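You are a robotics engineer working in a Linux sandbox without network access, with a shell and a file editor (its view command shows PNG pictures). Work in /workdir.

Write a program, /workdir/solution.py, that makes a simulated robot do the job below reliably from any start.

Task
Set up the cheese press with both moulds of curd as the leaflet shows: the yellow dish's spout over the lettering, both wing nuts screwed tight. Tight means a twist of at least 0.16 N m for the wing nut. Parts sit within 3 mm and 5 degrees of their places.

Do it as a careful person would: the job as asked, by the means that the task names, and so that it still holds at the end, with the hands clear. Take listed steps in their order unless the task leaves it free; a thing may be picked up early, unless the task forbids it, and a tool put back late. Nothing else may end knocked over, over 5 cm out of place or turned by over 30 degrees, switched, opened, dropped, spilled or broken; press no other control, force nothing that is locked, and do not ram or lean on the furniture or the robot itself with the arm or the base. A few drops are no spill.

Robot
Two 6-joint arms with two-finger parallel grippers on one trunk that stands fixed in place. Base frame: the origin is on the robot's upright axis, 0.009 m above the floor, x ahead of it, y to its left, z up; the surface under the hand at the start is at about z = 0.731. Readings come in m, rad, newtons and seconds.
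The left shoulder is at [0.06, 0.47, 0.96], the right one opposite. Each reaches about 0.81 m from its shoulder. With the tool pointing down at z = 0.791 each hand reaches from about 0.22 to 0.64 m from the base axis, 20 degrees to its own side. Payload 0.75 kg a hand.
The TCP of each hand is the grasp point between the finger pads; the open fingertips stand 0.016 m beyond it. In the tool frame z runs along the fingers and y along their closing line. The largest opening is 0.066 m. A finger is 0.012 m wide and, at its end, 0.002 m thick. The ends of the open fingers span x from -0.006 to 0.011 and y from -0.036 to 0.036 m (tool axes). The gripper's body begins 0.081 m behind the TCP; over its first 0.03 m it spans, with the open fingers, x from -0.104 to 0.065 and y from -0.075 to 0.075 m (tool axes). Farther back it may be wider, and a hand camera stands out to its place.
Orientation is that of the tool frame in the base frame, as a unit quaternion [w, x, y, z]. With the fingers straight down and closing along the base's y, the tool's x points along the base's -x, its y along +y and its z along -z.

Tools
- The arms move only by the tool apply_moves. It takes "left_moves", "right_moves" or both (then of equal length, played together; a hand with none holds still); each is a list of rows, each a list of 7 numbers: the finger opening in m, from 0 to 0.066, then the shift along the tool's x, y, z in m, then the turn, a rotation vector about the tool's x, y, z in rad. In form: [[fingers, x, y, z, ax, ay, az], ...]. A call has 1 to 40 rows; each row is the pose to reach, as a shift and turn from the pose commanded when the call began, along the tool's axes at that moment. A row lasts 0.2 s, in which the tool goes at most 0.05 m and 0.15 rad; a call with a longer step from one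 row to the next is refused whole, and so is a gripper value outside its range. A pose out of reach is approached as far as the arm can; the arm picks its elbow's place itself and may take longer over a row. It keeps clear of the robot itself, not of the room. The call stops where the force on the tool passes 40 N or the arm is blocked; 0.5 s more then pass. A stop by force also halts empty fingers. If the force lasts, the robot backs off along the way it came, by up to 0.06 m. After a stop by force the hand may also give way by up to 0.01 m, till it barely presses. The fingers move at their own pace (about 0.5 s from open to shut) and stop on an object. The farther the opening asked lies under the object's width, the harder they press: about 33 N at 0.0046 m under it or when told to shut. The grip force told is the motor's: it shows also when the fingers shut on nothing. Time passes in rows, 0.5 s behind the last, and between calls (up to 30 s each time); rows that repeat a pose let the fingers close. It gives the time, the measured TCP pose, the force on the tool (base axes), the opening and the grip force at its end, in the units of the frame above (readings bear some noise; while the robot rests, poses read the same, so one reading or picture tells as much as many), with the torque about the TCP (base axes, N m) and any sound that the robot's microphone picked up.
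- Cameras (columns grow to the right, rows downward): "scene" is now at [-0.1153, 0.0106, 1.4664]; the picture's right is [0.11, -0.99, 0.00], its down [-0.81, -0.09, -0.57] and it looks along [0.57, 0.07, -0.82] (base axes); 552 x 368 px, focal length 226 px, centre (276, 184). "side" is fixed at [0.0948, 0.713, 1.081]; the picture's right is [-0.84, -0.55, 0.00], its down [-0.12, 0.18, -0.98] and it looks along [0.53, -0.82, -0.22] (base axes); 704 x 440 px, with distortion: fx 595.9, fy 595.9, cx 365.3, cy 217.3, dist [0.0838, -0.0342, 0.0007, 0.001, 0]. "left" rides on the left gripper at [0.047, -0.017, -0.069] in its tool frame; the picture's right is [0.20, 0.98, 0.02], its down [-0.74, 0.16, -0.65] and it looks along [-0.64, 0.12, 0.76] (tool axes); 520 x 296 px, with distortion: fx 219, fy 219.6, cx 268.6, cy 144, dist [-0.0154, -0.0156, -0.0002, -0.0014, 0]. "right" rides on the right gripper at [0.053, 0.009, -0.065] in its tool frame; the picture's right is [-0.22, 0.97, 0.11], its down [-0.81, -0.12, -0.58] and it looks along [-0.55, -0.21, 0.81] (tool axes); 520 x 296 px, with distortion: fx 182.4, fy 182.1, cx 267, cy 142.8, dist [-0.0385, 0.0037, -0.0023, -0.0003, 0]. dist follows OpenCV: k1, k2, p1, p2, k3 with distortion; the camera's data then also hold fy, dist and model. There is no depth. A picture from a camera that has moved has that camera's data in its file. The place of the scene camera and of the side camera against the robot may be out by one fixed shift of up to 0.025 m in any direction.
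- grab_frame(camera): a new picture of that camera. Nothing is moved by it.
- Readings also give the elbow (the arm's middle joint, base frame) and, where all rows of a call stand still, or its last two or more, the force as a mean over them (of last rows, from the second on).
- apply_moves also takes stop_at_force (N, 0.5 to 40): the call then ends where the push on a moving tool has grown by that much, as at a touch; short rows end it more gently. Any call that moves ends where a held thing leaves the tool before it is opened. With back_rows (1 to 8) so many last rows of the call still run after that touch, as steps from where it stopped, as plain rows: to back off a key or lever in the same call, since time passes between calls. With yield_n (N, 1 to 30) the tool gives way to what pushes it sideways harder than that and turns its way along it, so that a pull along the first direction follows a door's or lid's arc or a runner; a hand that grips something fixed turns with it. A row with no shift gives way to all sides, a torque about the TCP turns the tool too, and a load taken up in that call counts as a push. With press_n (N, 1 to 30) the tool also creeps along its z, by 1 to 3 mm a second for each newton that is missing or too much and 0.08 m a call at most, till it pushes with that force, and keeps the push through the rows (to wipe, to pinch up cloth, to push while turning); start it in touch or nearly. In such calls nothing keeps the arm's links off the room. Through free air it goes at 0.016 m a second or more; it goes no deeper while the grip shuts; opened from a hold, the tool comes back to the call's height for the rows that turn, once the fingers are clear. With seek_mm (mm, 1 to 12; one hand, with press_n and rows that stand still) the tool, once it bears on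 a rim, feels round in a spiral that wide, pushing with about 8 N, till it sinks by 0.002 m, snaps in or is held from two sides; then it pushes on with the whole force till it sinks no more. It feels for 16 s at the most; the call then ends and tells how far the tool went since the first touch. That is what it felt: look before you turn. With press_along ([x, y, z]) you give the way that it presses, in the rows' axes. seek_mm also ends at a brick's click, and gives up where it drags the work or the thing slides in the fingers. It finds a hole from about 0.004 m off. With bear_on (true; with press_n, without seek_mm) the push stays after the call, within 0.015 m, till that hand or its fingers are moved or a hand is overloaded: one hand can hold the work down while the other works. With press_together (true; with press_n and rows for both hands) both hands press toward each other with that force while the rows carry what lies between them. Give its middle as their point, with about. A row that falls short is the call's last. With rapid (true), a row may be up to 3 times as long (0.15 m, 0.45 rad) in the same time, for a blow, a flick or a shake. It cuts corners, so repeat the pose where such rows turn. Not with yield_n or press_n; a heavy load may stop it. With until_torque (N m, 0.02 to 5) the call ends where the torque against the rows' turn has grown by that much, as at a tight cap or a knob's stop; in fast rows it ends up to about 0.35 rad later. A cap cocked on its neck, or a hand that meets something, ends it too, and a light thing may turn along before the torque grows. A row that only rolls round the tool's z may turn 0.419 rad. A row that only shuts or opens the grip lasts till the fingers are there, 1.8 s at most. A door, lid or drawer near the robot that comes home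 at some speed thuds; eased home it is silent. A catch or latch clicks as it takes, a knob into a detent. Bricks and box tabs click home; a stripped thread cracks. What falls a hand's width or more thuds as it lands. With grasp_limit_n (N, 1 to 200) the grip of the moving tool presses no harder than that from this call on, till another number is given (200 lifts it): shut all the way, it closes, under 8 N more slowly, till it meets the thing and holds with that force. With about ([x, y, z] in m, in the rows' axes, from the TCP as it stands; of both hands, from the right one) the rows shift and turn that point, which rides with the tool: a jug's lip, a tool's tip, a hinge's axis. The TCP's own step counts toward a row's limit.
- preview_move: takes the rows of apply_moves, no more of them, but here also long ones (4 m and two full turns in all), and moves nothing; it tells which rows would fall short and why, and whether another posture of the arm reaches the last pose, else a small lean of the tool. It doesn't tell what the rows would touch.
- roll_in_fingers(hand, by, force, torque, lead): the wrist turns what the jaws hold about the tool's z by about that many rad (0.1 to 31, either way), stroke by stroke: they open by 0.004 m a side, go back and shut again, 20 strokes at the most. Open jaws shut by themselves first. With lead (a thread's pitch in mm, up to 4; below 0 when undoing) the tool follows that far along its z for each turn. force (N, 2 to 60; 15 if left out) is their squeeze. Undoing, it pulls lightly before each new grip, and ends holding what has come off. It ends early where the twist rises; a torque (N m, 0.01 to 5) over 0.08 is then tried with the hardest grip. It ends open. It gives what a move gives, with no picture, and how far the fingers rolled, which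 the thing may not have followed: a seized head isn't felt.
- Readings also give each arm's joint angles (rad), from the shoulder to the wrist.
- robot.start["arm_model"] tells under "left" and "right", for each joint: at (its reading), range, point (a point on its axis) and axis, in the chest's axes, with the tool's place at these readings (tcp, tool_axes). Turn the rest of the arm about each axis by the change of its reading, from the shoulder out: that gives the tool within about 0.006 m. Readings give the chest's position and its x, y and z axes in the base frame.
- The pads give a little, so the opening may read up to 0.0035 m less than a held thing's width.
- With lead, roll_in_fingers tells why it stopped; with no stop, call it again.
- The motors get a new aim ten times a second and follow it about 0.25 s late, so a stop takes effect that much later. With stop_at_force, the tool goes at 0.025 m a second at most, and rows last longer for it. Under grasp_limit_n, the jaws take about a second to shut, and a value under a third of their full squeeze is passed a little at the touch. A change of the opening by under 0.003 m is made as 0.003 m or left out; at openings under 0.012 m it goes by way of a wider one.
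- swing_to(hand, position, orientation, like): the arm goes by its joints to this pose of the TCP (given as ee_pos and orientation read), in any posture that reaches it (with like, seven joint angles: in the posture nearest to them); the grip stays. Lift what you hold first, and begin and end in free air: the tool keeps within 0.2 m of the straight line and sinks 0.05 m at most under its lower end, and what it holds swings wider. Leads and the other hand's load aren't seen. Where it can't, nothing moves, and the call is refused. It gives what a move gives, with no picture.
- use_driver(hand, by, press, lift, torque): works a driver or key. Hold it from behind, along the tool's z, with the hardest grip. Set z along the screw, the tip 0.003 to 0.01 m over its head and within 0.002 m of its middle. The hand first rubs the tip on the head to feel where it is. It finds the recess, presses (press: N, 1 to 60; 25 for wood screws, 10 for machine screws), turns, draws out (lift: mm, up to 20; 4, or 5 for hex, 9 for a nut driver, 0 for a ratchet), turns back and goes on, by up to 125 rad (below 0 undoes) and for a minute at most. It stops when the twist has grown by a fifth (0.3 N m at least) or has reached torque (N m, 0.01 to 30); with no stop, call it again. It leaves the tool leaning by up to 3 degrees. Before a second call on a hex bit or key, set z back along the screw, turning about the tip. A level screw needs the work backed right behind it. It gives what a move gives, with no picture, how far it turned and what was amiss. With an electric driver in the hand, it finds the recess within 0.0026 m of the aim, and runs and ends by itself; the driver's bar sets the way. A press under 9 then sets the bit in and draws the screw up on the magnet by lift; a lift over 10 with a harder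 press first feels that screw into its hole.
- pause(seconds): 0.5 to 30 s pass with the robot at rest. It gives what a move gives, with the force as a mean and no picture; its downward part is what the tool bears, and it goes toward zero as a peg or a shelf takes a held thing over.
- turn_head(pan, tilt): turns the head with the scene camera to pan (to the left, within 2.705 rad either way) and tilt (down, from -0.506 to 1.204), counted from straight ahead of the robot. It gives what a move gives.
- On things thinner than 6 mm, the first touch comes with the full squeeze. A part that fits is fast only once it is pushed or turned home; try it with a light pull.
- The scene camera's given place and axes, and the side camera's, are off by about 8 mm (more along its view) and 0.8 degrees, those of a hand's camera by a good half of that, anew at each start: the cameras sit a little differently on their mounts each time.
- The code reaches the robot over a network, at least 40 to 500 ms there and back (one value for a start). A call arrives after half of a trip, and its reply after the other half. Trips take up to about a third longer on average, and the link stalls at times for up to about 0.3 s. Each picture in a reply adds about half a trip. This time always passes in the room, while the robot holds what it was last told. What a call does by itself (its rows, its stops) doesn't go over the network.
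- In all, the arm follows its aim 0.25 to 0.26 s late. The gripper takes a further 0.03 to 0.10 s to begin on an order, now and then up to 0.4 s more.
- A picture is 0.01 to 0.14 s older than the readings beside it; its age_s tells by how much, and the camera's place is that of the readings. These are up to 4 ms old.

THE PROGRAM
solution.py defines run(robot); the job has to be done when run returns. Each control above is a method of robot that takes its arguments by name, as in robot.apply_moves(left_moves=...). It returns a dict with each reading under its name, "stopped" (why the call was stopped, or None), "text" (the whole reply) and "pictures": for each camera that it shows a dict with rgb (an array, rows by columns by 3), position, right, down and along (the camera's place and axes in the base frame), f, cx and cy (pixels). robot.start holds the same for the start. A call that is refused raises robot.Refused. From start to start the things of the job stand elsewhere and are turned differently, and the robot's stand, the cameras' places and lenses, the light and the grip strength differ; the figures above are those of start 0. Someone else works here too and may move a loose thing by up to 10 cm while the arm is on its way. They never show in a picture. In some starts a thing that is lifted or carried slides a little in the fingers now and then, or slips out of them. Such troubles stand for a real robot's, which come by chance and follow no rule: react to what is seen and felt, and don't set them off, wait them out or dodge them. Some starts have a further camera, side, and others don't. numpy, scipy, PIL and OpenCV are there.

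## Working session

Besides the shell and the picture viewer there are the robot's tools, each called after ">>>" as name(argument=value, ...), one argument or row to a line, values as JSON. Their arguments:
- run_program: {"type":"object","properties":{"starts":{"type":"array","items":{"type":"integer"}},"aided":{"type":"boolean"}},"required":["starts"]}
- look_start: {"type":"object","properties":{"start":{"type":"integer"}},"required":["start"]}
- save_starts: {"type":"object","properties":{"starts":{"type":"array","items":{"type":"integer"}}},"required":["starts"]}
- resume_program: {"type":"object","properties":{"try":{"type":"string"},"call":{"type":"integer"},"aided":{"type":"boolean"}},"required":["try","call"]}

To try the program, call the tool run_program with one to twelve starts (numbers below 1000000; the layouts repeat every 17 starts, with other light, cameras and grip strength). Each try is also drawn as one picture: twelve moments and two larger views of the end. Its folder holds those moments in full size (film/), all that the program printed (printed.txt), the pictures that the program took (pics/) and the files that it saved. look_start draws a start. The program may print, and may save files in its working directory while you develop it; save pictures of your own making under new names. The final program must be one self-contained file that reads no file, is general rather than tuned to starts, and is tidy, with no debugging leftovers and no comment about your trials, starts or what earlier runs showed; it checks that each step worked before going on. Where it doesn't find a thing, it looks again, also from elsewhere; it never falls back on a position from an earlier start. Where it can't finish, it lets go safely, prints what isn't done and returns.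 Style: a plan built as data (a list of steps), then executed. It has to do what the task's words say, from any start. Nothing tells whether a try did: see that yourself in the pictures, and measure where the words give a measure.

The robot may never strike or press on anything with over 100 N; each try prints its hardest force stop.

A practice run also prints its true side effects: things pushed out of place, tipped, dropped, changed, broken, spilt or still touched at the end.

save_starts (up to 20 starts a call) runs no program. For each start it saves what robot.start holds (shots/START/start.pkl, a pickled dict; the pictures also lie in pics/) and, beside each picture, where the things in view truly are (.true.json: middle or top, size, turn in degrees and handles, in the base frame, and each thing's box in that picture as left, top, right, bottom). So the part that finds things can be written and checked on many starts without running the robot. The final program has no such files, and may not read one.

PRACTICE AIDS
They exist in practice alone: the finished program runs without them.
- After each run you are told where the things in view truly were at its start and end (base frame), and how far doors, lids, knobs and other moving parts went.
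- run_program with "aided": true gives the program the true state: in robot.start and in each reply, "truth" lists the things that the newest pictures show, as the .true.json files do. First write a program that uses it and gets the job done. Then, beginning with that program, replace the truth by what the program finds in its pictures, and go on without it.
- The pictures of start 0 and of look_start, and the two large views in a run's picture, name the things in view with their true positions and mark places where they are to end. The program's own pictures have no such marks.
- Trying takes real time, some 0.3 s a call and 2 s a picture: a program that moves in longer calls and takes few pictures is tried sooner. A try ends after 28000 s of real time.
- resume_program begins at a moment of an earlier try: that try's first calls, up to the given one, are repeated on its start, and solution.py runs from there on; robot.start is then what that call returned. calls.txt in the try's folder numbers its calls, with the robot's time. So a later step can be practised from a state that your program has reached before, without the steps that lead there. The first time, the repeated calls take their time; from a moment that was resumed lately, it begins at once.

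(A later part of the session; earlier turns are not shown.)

```bash
cd /workdir && wc -l src/* && cat build.py
```

```text
   228 src/00_geometry.py
   264 src/10_shapes.py
   318 src/20_vision.py
   320 src/30_scene.py
   107 src/35_swarm.py
   156 src/40_arm.py
   299 src/45_planning.py
   150 src/50_eyes.py
   273 src/60_handling.py
   128 src/62_searching.py
   141 src/65_screwing.py
    90 src/70_job.py
  2474 total
"""build.py [extra files...]: concatenates src/*.py (+ extras, for experiments) into solution.py"""
import sys,glob
text=''.join(open(f).read().rstrip('\n')+'\n\n\n' for f in sorted(glob.glob('/workdir/src/*.py'))+sys.argv[1:]).rstrip('\n')+'\n'
compile(text,'solution.py','exec'); open('/workdir/solution.py','w').write(text); print(text.count('\n'),'lines')
```

```bash
cd /workdir && cat src/45_planning.py
```

```text
# ------------------------------------------------------------------- planning

# Where the pads may pinch each kind: x, y, z, turn of the tool, width, and a cost.
PINCHES = {
    "dish": [(x, y, z, turn + flip, 3, cost) for flip in (0, 180) for x, y, z, turn, cost in [
        (0, 40.6, 14, 0, 0), (-83, 0, 16, 90, 2.5), (83, 0, 16, 90, 2.5),
        *product((-30, 30), (-40.6, 40.6), [15], [0], [1])]],
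    "mould": [(0, 0, 53, 0, 58, 0)],
    "follower": [(0, 0, 33, 0, 25, 0)],
    "beam": [(x, 0, 9, 0, 32, abs(x) / 12) for x in (0, -20, 20, -40, 40, -80, 80, -116, 116)],
    "nut": [(0, 0, 14, 90, 50, 0), (0, 0, 4, 0, 19, 2.5)],
}
MAKESHIFT_PINCHES = {
    "dish": [(x, y, 15, turn, 3, 3) for x, y, turn in product((-60, 60), (-40.6, 40.6), (0, 180))],
    "mould": [(0, 0, 35, 0, 58, 1), (0, 0, 18, 0, 58, 3)],
    "follower": [(0, 0, 43, 0, 25, 2), (0, 0, 7, 0, 51.4, 4)],
    "beam": [],
    "nut": [(18, 0, 16, turn, 3, 3) for turn in (0, 180)],
}
SYMMETRIES = {kind: np.array([pose(rz(angle * DEG)) for angle in range(0, 360, step)])
              for kind, step in dict(dish=360, mould=10, follower=10, beam=180, nut=180).items()}
LEVERS = np.array([0.65, 0.65, 0.45, 0.22, 0.25, 0.1])    # farthest travel per radian of each joint
ABOVE_FINGERS = 14 * DEG    # how far over its middle a hand's picture is free of the fingers
HOVER, RESERVE = 0.04, 0.02
NEVER = 1e3


@dataclass(eq=False)
class Grasp:
    """A way to hold a part: the tool's pose in the part's axes."""

    T: np.ndarray
    width: float
    cost: float = 0.0

    @property
    def opening(self):
        return min(OPEN, self.width + 0.013)

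    @property
    def firm(self):
        """Whether it is good for more than a short, low shift."""
        return self.cost < 8


def grasps(part, makeshift):
    """Ways to hold a part; unless a makeshift will do, only those with which it can stand."""
    found, pinches, most = [], PINCHES[part.kind], 67.5
    cants = (0, -10, 10, -16, 16, -21, 21) if part.kind == "beam" else (0,)
    if makeshift:
        pinches, most, cants = pinches + MAKESHIFT_PINCHES[part.kind], 157.5, {*cants, -16, 16}
    for (*point, turn, width, cost), lean, cant in product(
            pinches, np.arange(-most, most + 1, 7.5), cants):
        R = rz(turn * DEG) @ rx(cant * DEG) @ ry(lean * DEG) @ FINGERS_DOWN
        grasp = Grasp(pose(R, np.array(point) * MM * part.gauge.scale - R @ PAD),
                      width * MM * part.gauge.scale, cost * (1 + abs(cant) / 25) + abs(cant / 12) ** 3)
        hand = carried(grasp.T, hand_balls(grasp.opening))
        rise = max(0, 0.5 * MM - (hand[:, 2] - hand[:, 3]).min())
        if rise < 6 * MM:
            grasp.T = shifted(grasp.T, rise * UP)
        elif not makeshift:
            continue
        body = carried(part.T @ grasp.T, GRIPPER_BALLS)
        if (part.distance(body[:, :3]) - body[:, 3]).min() > 2 * MM:
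            found.append(grasp)
    return found


def cramp(q):
    """A cost that grows as joint readings near their limits."""
    room = leeway(q)
    cost = (np.maximum(0.4 - room, 0) / 0.2) ** 2 + (np.maximum(0.12 - room, 0) / 0.03) ** 2
    return np.where(room > 0.03, cost, NEVER)


@dataclass
class Transfer:
    """One arm takes a part with the tool at a pose, maybe only to set it down on the way."""

    arm: Arm
    grasp: Grasp
    tool: np.ndarray
    cost: float
    stopover: np.ndarray = None
    head_on: bool = False

    @property
    def lead(self):
        """The direction from which the hand comes: along the fingers, or from above."""
        _, closing, along = self.tool[:3, :3].T
        return -along if self.head_on else unit(UP - closing[2] * closing)


class Planner:
    """Chooses grasps, resting places, viewpoints and routes that the arms can manage."""

    def __init__(self, scene, arms):
        self.scene, self.arms = scene, arms
        self.tried = []    # transfers that have not got the present step done

    def other(self, arm):
        return self.arms[arm is self.arms[0]]

    def strain(self, arm, tools, rise):
        """How awkward tool poses are for an arm, which must also reach a little above them."""
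        raised = tools + pose(None, max(rise, 0.02) * UP) - np.eye(4)
        lean = np.arccos(np.clip(-tools[..., 2, 2], -1, 1))
        low = (tools[..., 2, :3] @ GRIPPER_BALLS[:, :3].T - GRIPPER_BALLS[:, 3]).min(-1)
        barred = (tools[..., 2, 3] + low < self.scene.table) | (np.abs(tools[..., 2, 1]) > 0.55)
        return ((lean / 0.7) ** 2 + NEVER * barred
                + np.maximum(cramp(arm.linkage.solve(tools)), cramp(arm.linkage.solve(raised))))

    def crowding(self, arm, tool, grasp, part, rise):
        """A cost that grows as the open hand, on its way down, comes near other things."""
        hand = carried(tool, hand_balls(grasp.opening))
        balls = np.r_[hand, hand + (0, 0, rise / 2, 0), hand + (0, 0, rise, 0),
                      link_balls(arm.linkage, arm.linkage.solve(tool))]
        gap = self.scene.gaps(balls, part, 0.014).min()
        graze = max(2 * MM - gap, -MM - self.scene.heights(hand).min())
        return ((0.014 - gap) / 0.007) ** 2 + 10 * (graze > 0) if graze < 4 * MM else NEVER

    def hold(self, arm, grasp, part, poses, rise=HOVER, reserve=0.0):
        """The easiest way to have a grasp on the part at one of these poses: cost and tool.

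        The arm should be able to stretch farther by the reserve, in case the part shifts.
        """
        tools = (np.array(poses)[:, None] @ SYMMETRIES[part.kind] @ grasp.T).reshape(-1, 4, 4)
        lack = np.clip(reserve - arm.linkage.reserve(tools), 0, reserve)
        strains = self.strain(arm, tools, rise) + lack / (1.5 * MM)
        best = NEVER, None
        for index in np.argsort(strains):
            if strains[index] >= best[0]:
                break
            cost = strains[index] + self.crowding(arm, tools[index], grasp, part, rise)
            if cost < best[0]:
                best = cost, tools[index]
        return best

    def dislike(self, arm, grasp):
        return grasp.cost + 0.8 * sum(
            move.arm is arm and (np.abs(twist(move.grasp.T, grasp.T)) < spread(0.015, 0.2)).all()
            for move in self.tried)

    def holds(self, ways, part, poses, rise, reserve=0.0):
        found = {way: self.hold(*way, part, poses, rise, reserve) for way in ways}
        return {way: (self.dislike(*way) + cost, tool) for way, (cost, tool) in found.items()
                if cost < NEVER}

    def transfer(self, part, goals, rise):
        """The next move of a part: to one of its goals, or to a place for a better grasp."""
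        for makeshift in (False, True)[int(part.toppled):]:
            ways = list(product(self.arms, grasps(part, makeshift)))
            picks = self.holds(ways, part, [part.T], 0 if makeshift else HOVER)
            places = self.holds([way for way in ways if way[1].firm], part, goals, rise, RESERVE)
            options = [Transfer(*way, tool, cost + places[way][0])
                       for way, (cost, tool) in picks.items() if way in places]
            if picks and places and min((option.cost for option in options), default=NEVER) > 7:
                options += islice(self.relays(part, picks, places), 20)
            if options:
                best = min(options, key=lambda option: option.cost)
                self.tried.append(replace(best, head_on=makeshift))
                return self.tried[-1]
        self.scene.lose(part)
        raise Setback(f"no arm can get at the {part.kind}")

    def resting_places(self, part):
        """Free, level places in front of the robot where the part can stand, or lie if toppled."""
        scene, places = self.scene, []
        rests = [pose(rz(angle * DEG)) for angle in range(0, 360 // len(SYMMETRIES[part.kind]), 20)]
        if part.toppled:
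            turn, height, _ = TOPPLED[part.kind][0]
            rests += [pose(rz(angle * DEG) @ rx(turn * DEG), UP * height * MM * scene.gauge.scale)
                      for angle in range(0, 360, 30)]
        front = scene.board.spot(0, -BOARD[1], 0)[0] - 0.13
        spots = [shifted(rest, (x, y, 0)) for x, y, rest in product(
            np.arange(max(front, 0.29), 0.63, 0.025), np.arange(-0.4, 0.41, 0.04), rests)]
        if part.kind == "beam":
            spots += [pose(rz(heading(part.T) + turn * DEG), part.at * (1, 1, 0) + (x, y, 0))
                      for x, y, turn in product(np.arange(-0.08, 0.001, 0.01),
                                                np.arange(-0.14, 0.141, 0.02), (-12, -6, 0, 6, 12))]
        for spot in spots:
            shadow = part.posed(spot).world(part.shape.points[::3])
            floor = scene.floor(shadow)
            if np.ptp(floor) < 3 * MM and shadow[:, 0].min() > PLATFORM[0] + 0.04:
                if scene.gaps(np.c_[shadow[:, :2], floor + 0.015, 0 * floor], part).min() > 0.02:
                    places.append(shifted(spot, floor.max() * UP))
        return np.array(places).reshape(-1, 4, 4)

    def relays(self, part, picks, places):
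        spots = self.resting_places(part)
        variants = spots[:, None] @ SYMMETRIES[part.kind]

        def ranked(holds):
            ways = sorted(holds, key=lambda way: holds[way][0])[:1440 // variants.shape[1]]
            return ways, np.array([
                holds[arm, grasp][0] + self.strain(arm, variants @ grasp.T, HOVER).min(1)
                for arm, grasp in ways])

        def easiest(holds, ways, costs, spot):
            tried = [(way, *self.hold(*way, part, [spot]))
                     for way in (ways[index] for index in np.argsort(costs)[:4])]
            return min(((way[1].cost + holds[way][0] + cost, way) for way, cost, _ in tried),
                       key=lambda entry: entry[0])

        (takers, taking), (setters, setting) = ranked(picks), ranked(places)
        peril = norm(spots[:, :3, 3] - part.at) * (0 if takers[0][1].firm else 100)
        for index in np.argsort(taking.min(0) + setting.min(0) + peril)[:600]:
            first, way = easiest(picks, takers, taking[:, index], spots[index])
            second, _ = easiest(places, setters, setting[:, index], spots[index])
            if first + second < NEVER:
                yield Transfer(*way, picks[way][1], first + second + peril[index] + 5, spots[index])

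    def clearance(self, arm):
        """A function that tells how far the arm and its load stay from all else."""
        hand, other = hand_balls(max(arm.opening, arm.stance().width)), self.other(arm).balls()
        if arm.load:
            rim = apply(arm.hold, arm.load.shape.points[::2] * self.scene.gauge.scale)
            hand = np.r_[hand, np.insert(rim, 3, 0, axis=1)]

        def gap(q):
            balls = np.r_[carried(arm.linkage.true_pose(q), hand), link_balls(arm.linkage, q)]
            apart = cdist(balls[:, :3], other[:, :3]) - balls[:, 3:] - other[:, 3]
            return min(self.scene.gaps(balls, arm.load).min(), self.scene.heights(balls).min(),
                       apart.min() - 0.02)

        return gap

    def way_out(self, arm):
        """The direction in which to lift the load: up, or on a slant if something overhangs."""
        gap = self.clearance(arm)
        least = min(0, gap(arm.q)) - 2 * MM

        def trouble(way):
            path = arm.linkage.solve(np.array(line(arm.T, shifted(arm.T, HOVER * way), 0.005, 1)))
            scraping = sum(max(0, least - gap(q)) if leeway(q) > -0.05 else 0.2 * MM for q in path)
            return scraping - 0.004 * way[2]

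        return min([UP, *(rz(azimuth * DEG) @ ry(slant * DEG) @ UP
                          for slant, azimuth in product((40, 70), range(0, 360, 30)))], key=trouble)

    def route(self, arm, goal):
        """Joint readings to pass through on a short and clear way to the goal."""
        gap, start, risks = self.clearance(arm), arm.q, {}
        least = min(0.009, gap(start), gap(goal)) - 3 * MM

        def detours(q):
            T = arm.linkage.true_pose(q)
            outward = rz(arm.linkage.bearing(T[:3, 3]))[:, 0]
            found = np.r_[
                arm.linkage.solve(np.array([
                    shifted(T, up * UP - back * outward)
                    for up, back in product((0.05, 0.1, 0.16, 0.23), (0, 0.07, 0.16))])),
                q - np.outer((0.2, 0.4), (0, 1, 0, 0, 0, 0))]
            return [q, *found[leeway(found) > min(0.03, leeway(q) - 0.01)]]

        def length(path):
            return norm(np.diff(path, axis=0) * LEVERS).sum()

        def risk(*leg):
            key = np.array(leg).tobytes()
            if key not in risks:
                risks[key] = 0
                samples = np.linspace(*leg, int(length(leg) / 0.015) + 1)
                for q in np.r_[samples[4::5], samples]:
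                    room = gap(q)
                    if room < least:
                        risks[key] = NEVER
                        break
                    risks[key] += 0.3 * max(0, 1 - room / 0.03) ** 2
            return risks[key]

        best, chosen = NEVER, None
        for path in sorted(([start, *vias, goal] for vias in product(detours(start), detours(goal))),
                           key=length):
            cost = length(path)
            for index in (0, 2, 1):
                cost += risk(*path[index:index + 2]) if cost < best else 0
            if cost < best:
                best, chosen = cost, path
        if chosen is None:
            raise Setback(f"no clear way for the {arm.side} arm")
        return chosen

    def viewpoint(self, arm, target, distances, cost):
        """Joint readings for a look at a point; cost tells how poor a pose of the camera is."""
        cameras = np.array([
            pose(rz(azimuth * DEG) @ rx(-(90 + dip) * DEG) @ rz(roll * DEG), target)
            @ pose(rx(-ABOVE_FINGERS), -distance * UP) for azimuth, dip, roll, distance
            in product(range(0, 360, 20), (22, 38, 55), (-70, -35, 0, 35, 70), distances)])
        cameras = cameras[(cameras @ inv(arm.linkage.mount))[:, 0, 3] > PLATFORM[0]]
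        q, gap = arm.linkage.solve(cameras @ inv(arm.linkage.mount)), self.clearance(arm)
        efforts = 0.3 * cramp(q) + 0.5 * norm((q - arm.q) * LEVERS)
        found = {}
        for index in np.argsort(efforts + 20 * norm(cameras[:, :3, 3] - target)):
            if len(found) < 90 and leeway(q[index]) > 0.1 and gap(q[index]) > 0.022:
                found[index] = efforts[index] + cost(cameras[index])
        if not found:
            raise Setback(f"the {arm.side} arm finds no place to look from")
        return q[min(found, key=found.get)]
```

```bash
cd /workdir && cat src/30_scene.py src/62_searching.py
```

```text
# --------------------------------------------------------------------- scene

def finger_slabs(width):
    """The corners of each piece of both fingers, in tool axes."""
    return [np.array([(x, side * (width / 2 + y), z) for z, *xs, inner, outer in pair
                      for x in xs for y in (inner, outer)])
            for side in (-1, 1) for pair in zip(FINGER, FINGER[1:])]


def finger_balls():
    """Balls all over one finger, larger away from its tip, and one that fills its half of the palm."""
    balls = [np.array([0, -10, -60, 20]) * MM]
    for z in np.array([16, 12, 8, 3, -2, -8, -14, -20, -28, -36, -45, -55, -65, -76]) * MM:
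        low, high, inner, outer = (np.interp(-z, -FINGER[:, 0], column) for column in FINGER.T[1:])
        balls += [(x, y, z, 0.03 * (16 * MM - z))
                  for x in np.linspace(low, high, int((high - low) / 0.012) + 3)
                  for y in np.linspace(inner, outer, int((outer - inner) / 0.015) + 2)]
    return np.array(balls)


# Balls that make up the gripper, in tool axes: x, y, z, radius.
FINGER_BALLS = finger_balls()
GRIPPER_BALLS = MM * np.array([
    *product((-20, 20), (-54, -27, 0, 27, 54), [-102], [24]), (60, 8, -88, 27), (60, -8, -88, 27),
    (-50, 0, -112, 33), (-76, 0, -116, 37), (0, 0, -145, 45), (0, 0, -175, 42)])
PAD = np.array([3.3, 0, 13]) * MM


def hand_balls(width):
    finger = FINGER_BALLS + (0, width / 2, 0, 0)
    return np.r_[finger, finger * (1, -1, 1, 1), GRIPPER_BALLS]


def carried(T, balls):
    return np.c_[apply(T, balls[:, :3]), balls[:, 3]]


def link_balls(linkage, q):
    shoulder, _, elbow, wrist, *_ = linkage.chain(q + linkage.errors[:6])[1]
    return np.insert(np.r_[np.linspace(shoulder, elbow, 6), np.linspace(elbow, wrist, 9)], 3, 0.042, 1)


@dataclass
class Stance:
    """One arm's readings at one moment."""

    linkage: Linkage
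    q: np.ndarray
    reading: np.ndarray
    width: float

    @property
    def T(self):
        return self.linkage.true_pose(self.q, self.reading)

    def balls(self):
        """Balls that enclose the arm without its fingers: x, y, z, radius."""
        return np.r_[link_balls(self.linkage, self.q), carried(self.T, GRIPPER_BALLS)]


class HandView(View):
    """A picture from a hand's camera, whose pose follows from the arm's."""

    def __init__(self, picture, stance):
        super().__init__(picture)
        self.stance = stance
        self.told_mount = inv(stance.reading) @ self.T

    def expected(self):
        return self.stance.T @ self.stance.linkage.mount

    def tie(self):
        scale = np.diag(1 / spread(0.6 * MM, 0.15 * DEG))
        linkage, expected = self.stance.linkage, self.expected()
        return scale @ twist(self.T, expected), {
            self: scale, linkage: -scale @ linkage.sensitivity(self.stance.q, expected[:3, 3])}


def camera_mount(views):
    """Where a hand's camera sits against its fingers, which stand still in its pictures."""
    mean = copy(views[0])
    mean.T, mean.image = mean.told_mount, np.mean([view.image for view in views], 0)
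    fingers = [Part("finger", pose(np.diag([1, side, 1]), (0, side * mean.stance.width / 2, 0)),
                    Gauge(1)) for side in (-1, 1)]
    slack = spread(np.array([2.5, 2.5, 4]) * MM, 0.005)
    adjust([mean], fingers, [anchor(mean, slack)], (14, 10, *COARSE, 0.7, 0.7))
    return mean.T


def linkage_tie(linkage):
    scale = np.diag(1 / linkage.SPREAD)
    return lambda: (-scale @ linkage.errors, {linkage: scale})


def gauge_tie(gauge):
    return lambda: (np.array([0.97 - gauge.scale]) / 0.03, {gauge: np.array([[1 / 0.03]])})


# How each kind may rest: turn about its x, height of its origin, and the headings to try.
RESTS = {
    "dish": [(0, 0, range(0, 360, 6))],
    "beam": [(0, 0, range(0, 180, 2))],
    "mould": [(0, 0, [0]), (20, 2, range(0, 360, 45))],
    "follower": [(0, 0, [0]), (21, 2, range(0, 360, 45))],
    "nut": [(0, 0, range(0, 180, 12))],
}
TOPPLED = {
    "dish": [(-8, 6, range(0, 360, 6)), (8, 6, range(0, 360, 6))],
    "beam": [(90, 16, range(0, 180, 2))],
    "mould": [(90, 29, range(0, 360, 10))],
    "follower": [(109, 28, range(0, 360, 12))],
    "nut": [(95, 10, range(0, 360, 15)), (120, 13, range(0, 360, 15))],
}
PLATFORM = (0.21, 0.845)    # front edge and top of the robot's own platform
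KINDS = ["dish", "beam", "mould", "mould", "follower", "follower", "nut", "nut"]
KEYED = {"dish": 2 * np.pi, "beam": np.pi}    # the turn after which these kinds fit again
CONVINCING = {"dish": 0.55, "beam": 0.62, "mould": 0.42, "follower": 0.45, "nut": 0.35}
CLEAR = 0.72    # a likeness that needs no second opinion
FLAT = np.array([0.02, 0.02, 0.2 * MM, 0.002, 0.002, 0.3])
LOOSE = np.array([0.02, 0.02, 0.008, 0.2, 0.2, 0.3])
RESTING = np.array([0.008, 0.008, MM, 0.005, 0.005, 0.1])
SNUG = np.array([0.5 * MM, 0.5 * MM, 0.2 * MM, 0.002, 0.002, 0.006])
ON_STUD = np.array([0.004, 0.004, 1.5 * MM, 0.01, 0.01, 0.3])
GRIPPED = spread(2.5 * MM, 0.08)
WAVERING = spread(1.5 * MM, 0.3 * DEG)


def around(point, reach):
    return np.c_[point[:2] - reach, point[:2] + reach]


def level(height):
    return lambda grid: np.full(grid.shape[:-1], height)


def find_press(overview):
    """The board and the base that a picture from the head most likely shows."""
    found = []
    headings = np.arange(-120, -59, 2) * DEG
    boards = [Part("board", pose(rz(angle)), Gauge(0.965)) for angle in headings]
    for board in Sweep([overview], [(0.15, 1), (-0.9, 0.9)], level(0.75), 6 * MM).best(boards, 6):
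        board.gauge = gauge = Gauge(0.965)
        slack = np.array([0.03, 0.03, 0.01, 0.01, 0.01, 0.1])
        adjust([overview], [board], [anchor(board, slack), gauge_tie(gauge)], MEDIUM)
        board.T = pose(righted(board.T), board.at)
        sweep = Sweep([overview], around(board.at, np.array([0.2, 0.4])), level(board.at[2]), 4 * MM)
        for base in sweep.best([Part("base", pose(rz(angle)), gauge) for angle in headings], 2):
            adjust([overview], [base], [anchor(base, FLAT)], MEDIUM)
            base.T = pose(righted(base.T), [*base.at[:2], board.at[2]])
            found.append((likeness([overview], [board], [base]) * likeness([overview], [base]),
                          board, base))
    return max(found, key=lambda entry: entry[0])[1:]


class Scene:
    """What is known of the things on the table."""

    def __init__(self, board, base):
        self.board, self.base, self.gauge = board, base, board.gauge
        self.parts = [base]
        self.seated = {("base", 0): base}
        self.leaflet = None
        self.last_seen = {}    # for the kinds of which a part has gone missing

    @property
    def table(self):
        return self.board.spot(0, 0, -BOARD[2])[2]

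    @property
    def things(self):
        return [self.board, self.leaflet, *self.parts]

    def area(self):
        return around(self.board.at - (0.02, 0, 0), np.array([0.28, 0.58]))

    def loose(self, kind=None):
        return [part for part in self.parts
                if part not in self.seated.values() and kind in (None, part.kind)]

    def missing(self):
        return list((Counter(KINDS) - Counter(part.kind for part in self.parts)).elements())

    def lose(self, part):
        self.parts.remove(part)
        self.seated = {place: other for place, other in self.seated.items() if other is not part}
        self.last_seen[part.kind] = part.at

    def move_press(self, T):
        change = T @ inv(self.base.T)
        for part in self.seated.values():
            part.T = change @ part.T

    def fit_press(self, views, blurs, free=(), ties=()):
        """Fit the press as a whole, with any free parts at it; tell how alike it looks."""
        base = self.base
        stack = {part: base.local(part.at)[2] * self.gauge.scale
                 for part in self.seated.values() if part not in (base, *free)}
        standing = pose(righted(base.T), [*base.at[:2], self.board.at[2]])
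        ties = [*ties, anchor(base, RESTING, standing), *(anchor(part, GRIPPED) for part in free),
                *(bond(part, base, SNUG) for part in stack)]
        adjust(views, [base, *stack, *free], ties, blurs, self.parts)
        for part, height in stack.items():
            relative = inv(base.T) @ part.T
            part.T = base.T @ pose(righted(relative), [*relative[:2, 3], height])
        return likeness(views, [base, *stack], self.parts)

    def lettering(self, views):
        """How much paler the base's near face is in the middle, where a lettered plate would be."""
        total = weight = 0.0
        for view, side in product(views, (-1, 1)):
            patches = [[self.base.spot(side * x, -64.4, z) for x in xs for z in (11, 15, 20)]
                       for xs in (range(5, 55, 2), range(80, 105))]
            pixels, _ = view.project(patches)
            if view.sees(pixels).all() and self.base.local(view.at)[1] < -0.09:
                middle, end = view.sample(pixels)[..., 2].mean(1) + 6
                size = norm(pixels[0, 2] - pixels[0, 0]) ** 2
                total, weight = total + size * np.log(middle / end), weight + size
        return total / weight if weight else np.nan

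    def align(self, views):
        """Find one arm's errors roughly, trying several guesses at those of its wrist."""
        linkage, found = views[0].stance.linkage, []
        for guess in np.r_[np.zeros((1, 3)), CUBE]:
            board, base = things = [thing.posed(thing.T) for thing in (self.board, self.base)]
            linkage.errors = np.pad(guess, (3, linkage.size - 6)) * linkage.SPREAD
            for view in views:
                view.T = view.expected()
            ties = [anchor(board, np.array([3 * MM, 3 * MM, 3 * MM, 1e-4, 1e-4, 0.005])),
                    bond(base, board, FLAT / 5), linkage_tie(linkage), *(view.tie for view in views)]
            adjust(views, things, ties, (16, 12, *COARSE), [base])
            found.append((sum(likeness([view], things, [base]) for view in views), linkage.errors))
        _, linkage.errors = max(found, key=lambda entry: entry[0])
        for view in views:
            view.T = view.expected()

    def lay_flat(self, part):
        """Level a part that is seen to stand on the board or the table; tell whether it does."""
        foot = part.world(part.shape.foot)[:, 2]
        for floor in (self.board.at[2], self.table):
            if part is self.base or np.abs(foot - floor).max() < 3.5 * MM:
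                part.T = pose(righted(part.T), [*part.at[:2], floor])
                return True
        return False

    def calibrate(self, overview, views, blurs):
        """Fit both arms and the known parts to all pictures at once."""
        things = [self.board, *self.parts]
        ties = [anchor(overview, spread(0.012, 0.015)), gauge_tie(self.gauge),
                anchor(self.board, np.array([0.1, 0.1, 0.03, 1e-4, 1e-4, 0.3])),
                *map(linkage_tie, {view.stance.linkage for view in views}),
                *(view.tie for view in views)]
        ties += [bond(part, self.board, FLAT if self.lay_flat(part) else LOOSE)
                 for part in self.parts]
        adjust([overview, *views], things, ties, blurs, self.parts)

    def floor(self, grid):
        """Height of the board or table under points, eased over the board's edge."""
        local = self.board.local(np.insert(grid[..., :2], 2, self.board.at[2], axis=-1))
        beyond = (np.abs(local[..., :2]) - np.array(BOARD[:2]) * MM).max(-1)
        return self.board.at[2] - BOARD[2] * MM * np.clip(beyond / 0.04 + 0.5, 0, 1)

    def find_leaflet(self, views):
        sheets = [Part("leaflet", self.board.T @ pose(rx(60 * DEG), (x, 0.24, 0.12)), Gauge(1))
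                  for x in np.arange(-0.15, 0.16, 0.05)]
        for sheet in sheets:
            adjust(views, [sheet], [anchor(sheet, FLAT * 3)], COARSE)
        self.leaflet = max(sheets, key=lambda sheet: likeness(views, [sheet]))

    def search(self, kind, views, area, rests=RESTS):
        """The likeliest part of a kind that lies free on the table besides the known ones, if any."""
        known = self.parts
        sweep = Sweep([view.without(self.things) for view in views], area, self.floor, 2.5 * MM)
        poses = [Part(kind, pose(rz(angle * DEG) @ rx(turn * DEG), UP * height * MM), self.gauge)
                 for turn, height, headings in rests[kind] for angle in headings]

        def fitted(part):
            near = [view for view in views if len(view.outline(part)[0]) > 8]
            adjust(near, [part], [anchor(part, LOOSE)], FINE if kind == "nut" else MEDIUM, known)
            return likeness(near, [part], known) * self.may_rest(part), part

        def best(parts):
            return max(map(fitted, parts), key=lambda entry: entry[0])

        guesses = sorted(sweep.best(poses, 10), key=lambda part: not self.may_rest(part))[:6]
        if kind == "dish":
            guesses += [dish.posed(dish.T @ pose(rz(np.pi))) for dish in guesses[:2]]
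        _, part = best(guesses)
        jolts = np.r_[np.zeros((1, 3)), np.eye(3), -np.eye(3)] * 0.1 * min(part.shape.radius, 0.07)
        score, part = best(part.posed(shifted(part.T, jolt)) for jolt in jolts)
        self.lay_flat(part)
        return part if score > CONVINCING[kind] else None

    def gaps(self, balls, skip=None, reach=0.03):
        """How far each ball stays from the things on the table, up to reach."""
        gaps = np.full(len(balls), reach)
        for thing in [self.leaflet, *self.parts]:
            near = norm(balls[:, :3] - thing.at) - balls[:, 3] < thing.shape.radius + reach
            if thing is not skip and near.any():
                gaps[near] = np.minimum(gaps[near], thing.distance(balls[near, :3]) - balls[near, 3])
        return gaps

    def heights(self, balls):
        """How far each ball stays from the table, the board and the robot's platform."""
        points = balls[:, :3]
        table = points[:, 2] - self.table
        platform = np.maximum(points[:, 0] - PLATFORM[0], points[:, 2] - PLATFORM[1])
        return np.min([table, self.board.distance(points), platform], 0) - balls[:, 3]

    def room(self, points, reach=0.03):
        """How far each point stays from all that is known, up to reach."""
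        balls = np.insert(points, 3, 0, axis=1)
        return np.minimum(self.gaps(balls, reach=reach), self.heights(balls))

    def may_rest(self, part):
        """Whether a part at this pose would touch something without being inside it."""
        points = part.world(part.shape.points)
        twins = [other for other in self.parts if other.kind == part.kind]
        return (self.room(points).min() < 0.01
                and self.room(0.7 * points + 0.3 * part.middle).min() > -3 * MM
                and all(norm(part.middle - twin.middle) > 0.02 for twin in twins))
# ------------------------------------------------------------------ searching

class Searcher:
    """Notices what has moved or is missing, and looks for it from new places."""

    def __init__(self, hands):
        self.hands, self.eyes, self.scene = hands, hands.eyes, hands.scene
        self.lookouts = []    # where the cameras have looked from so far
        self.sought = []    # the kinds that the last search did not find

    def glimpses(self, target, count, distances=(0.26, 0.32, 0.4), part=None):
        """Pictures of a place from new directions: from above, or where a part there shows best."""
        hands, scene, views = self.hands, self.scene, []
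        arm = hands.arms[int(target[1] < 0)]

        def cost(camera):
            sameness = sum(3 * np.exp(-(norm(camera[:3, 3] - lookout) / distances[0] / 0.6) ** 2)
                           for lookout in self.lookouts[-12:])
            if part is None:
                return sameness + 5 * camera[2, 2]
            shown = extent([self.eyes.blanks[arm].moved(camera)], part, scene.parts)
            return sameness - 10 * np.log(shown + 1)

        for _ in range(count):
            with suppress(Setback):
                hands.park(hands.planner.other(arm))
                view = hands.look_at(arm, target, distances, cost)
                adjust([view], [scene.board, *scene.parts], [anchor(view, WAVERING)], FINE, scene.parts)
                views.append(view)
                self.lookouts.append(view.at)
        return views

    def read_lettering(self, views):
        """Take the base to face away if its near face, seen closely, bears no lettering."""
        base = self.scene.base
        if not self.scene.lettering(views) > 0.2:
            close = self.hands.look_at(
                self.hands.arms[int(base.at[1] < 0)], base.spot(0, -64, 15), (0.17, 0.22, 0.3),
                lambda camera: -20 * camera[:3, 2] @ base.T[:3, 1])
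            if self.scene.lettering([close]) < 0.08:
                base.T = base.T @ pose(rz(np.pi))

    def has_changed(self, overview, part):
        """Whether the head, which saw the part well at the survey, no longer sees it there."""
        earlier, blockers = self.eyes.head.moved(overview.T), self.scene.parts
        earlier.clear &= overview.clear
        then = likeness([earlier], [part], blockers)
        return then > 0.35 and likeness([overview], [part], blockers) < 0.45 * then

    def find_press(self, overview):
        """Follow the press if the head sees it clearly better at another place."""
        scene, base = self.scene, self.scene.base
        before = {part: part.T for part in scene.parts}
        turns = [Part("base", pose(rz(heading(base.T) + angle * DEG)), scene.gauge)
                 for angle in range(-40, 41, 2)]
        sweep = Sweep([overview], around(base.at, 0.14), level(scene.board.at[2]), 4 * MM)
        best, found = likeness([overview], scene.seated.values(), scene.parts) + 0.2, before
        for guess in [base, *sweep.best(turns, 5)]:
            scene.move_press(guess.T)
            score = scene.fit_press([overview], FINE)
            if score > best:
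                best, found = score, {part: part.T for part in scene.parts}
            put_back(before)
        if found is not before:
            put_back(found)
            scene.fit_press(self.glimpses(base.at, 2), COARSE)

    def examine(self, guesses, views):
        """Look closely at the likeliest places; give each part found there, with its certainty."""
        scene, visited = self.scene, []
        for guess in guesses:
            if len(visited) < 3 and all(norm(guess.middle - place) > 0.05 for place in visited):
                visited.append(guess.middle)
                close = self.glimpses(guess.middle, 3, (0.15, 0.19, 0.24, 0.32), guess)
                swarm = Swarm(scene, close + views[:5], guess.kind, guess.middle, 0.03)
                part = swarm.guesses([guess])[0]
                yield likeness(swarm.views[:3], [part], scene.parts) - CONVINCING[part.kind], part

    def search_near(self, kind, overview, place):
        scene = self.scene
        views = [overview, *self.glimpses(np.r_[place[:2], scene.board.at[2]], 4)]
        swarm = Swarm(scene, views, kind, place, 0.19)
        return self.examine((guess for guess in swarm.guesses() if scene.may_rest(guess)
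                             and likeness(swarm.views, [guess], scene.parts) > CONVINCING[kind] / 2), views)

    def search_table(self, kind, overview):
        scene, views = self.scene, [overview]
        for y, x in product((0.42, 0.15, -0.15, -0.42), (0.38, 0.62)):
            views += self.glimpses(scene.board.at * (0, 0.5, 1) + (x, y, 0), 2)
        guesses = [scene.search(kind, views, scene.area() + (-0.08, 0.08), rests)
                   for rests in (RESTS, TOPPLED)]
        return self.examine(filter(None, guesses), [overview])

    def sightings(self, kind, overview):
        if kind in self.scene.last_seen:
            yield from self.search_near(kind, overview, self.scene.last_seen[kind])
        yield from self.search_table(kind, overview)
        yield from self.search_near(kind, overview, self.scene.base.at)

    def look_for(self, kind, overview):
        """Search till a part of this kind is clearly seen; failing that, take the likeliest."""
        best, found = -0.1, None
        for certainty, part in self.sightings(kind, overview):
            if certainty > best:
                best, found = certainty, part
            if best > 0.06:
                break
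        if found:
            if kind == "beam" and found.T[2, 2] < 0:    # it fits either way up
                found.T = found.flipped(found.T[:3, 0])
            self.scene.lay_flat(found)
            self.scene.parts.append(found)

    def take_stock(self, thorough):
        """Bring the scene up to date; if thorough, the arms get out of the picture first."""
        scene = self.scene
        if thorough:
            self.hands.park_both()
        overview = self.eyes.overview()
        if thorough:
            self.find_press(overview)
        for part in scene.loose():
            if self.has_changed(overview, part):
                scene.lose(part)
        for kind in scene.missing():
            if thorough or kind not in self.sought:
                self.look_for(kind, overview)
        self.sought = scene.missing()
```

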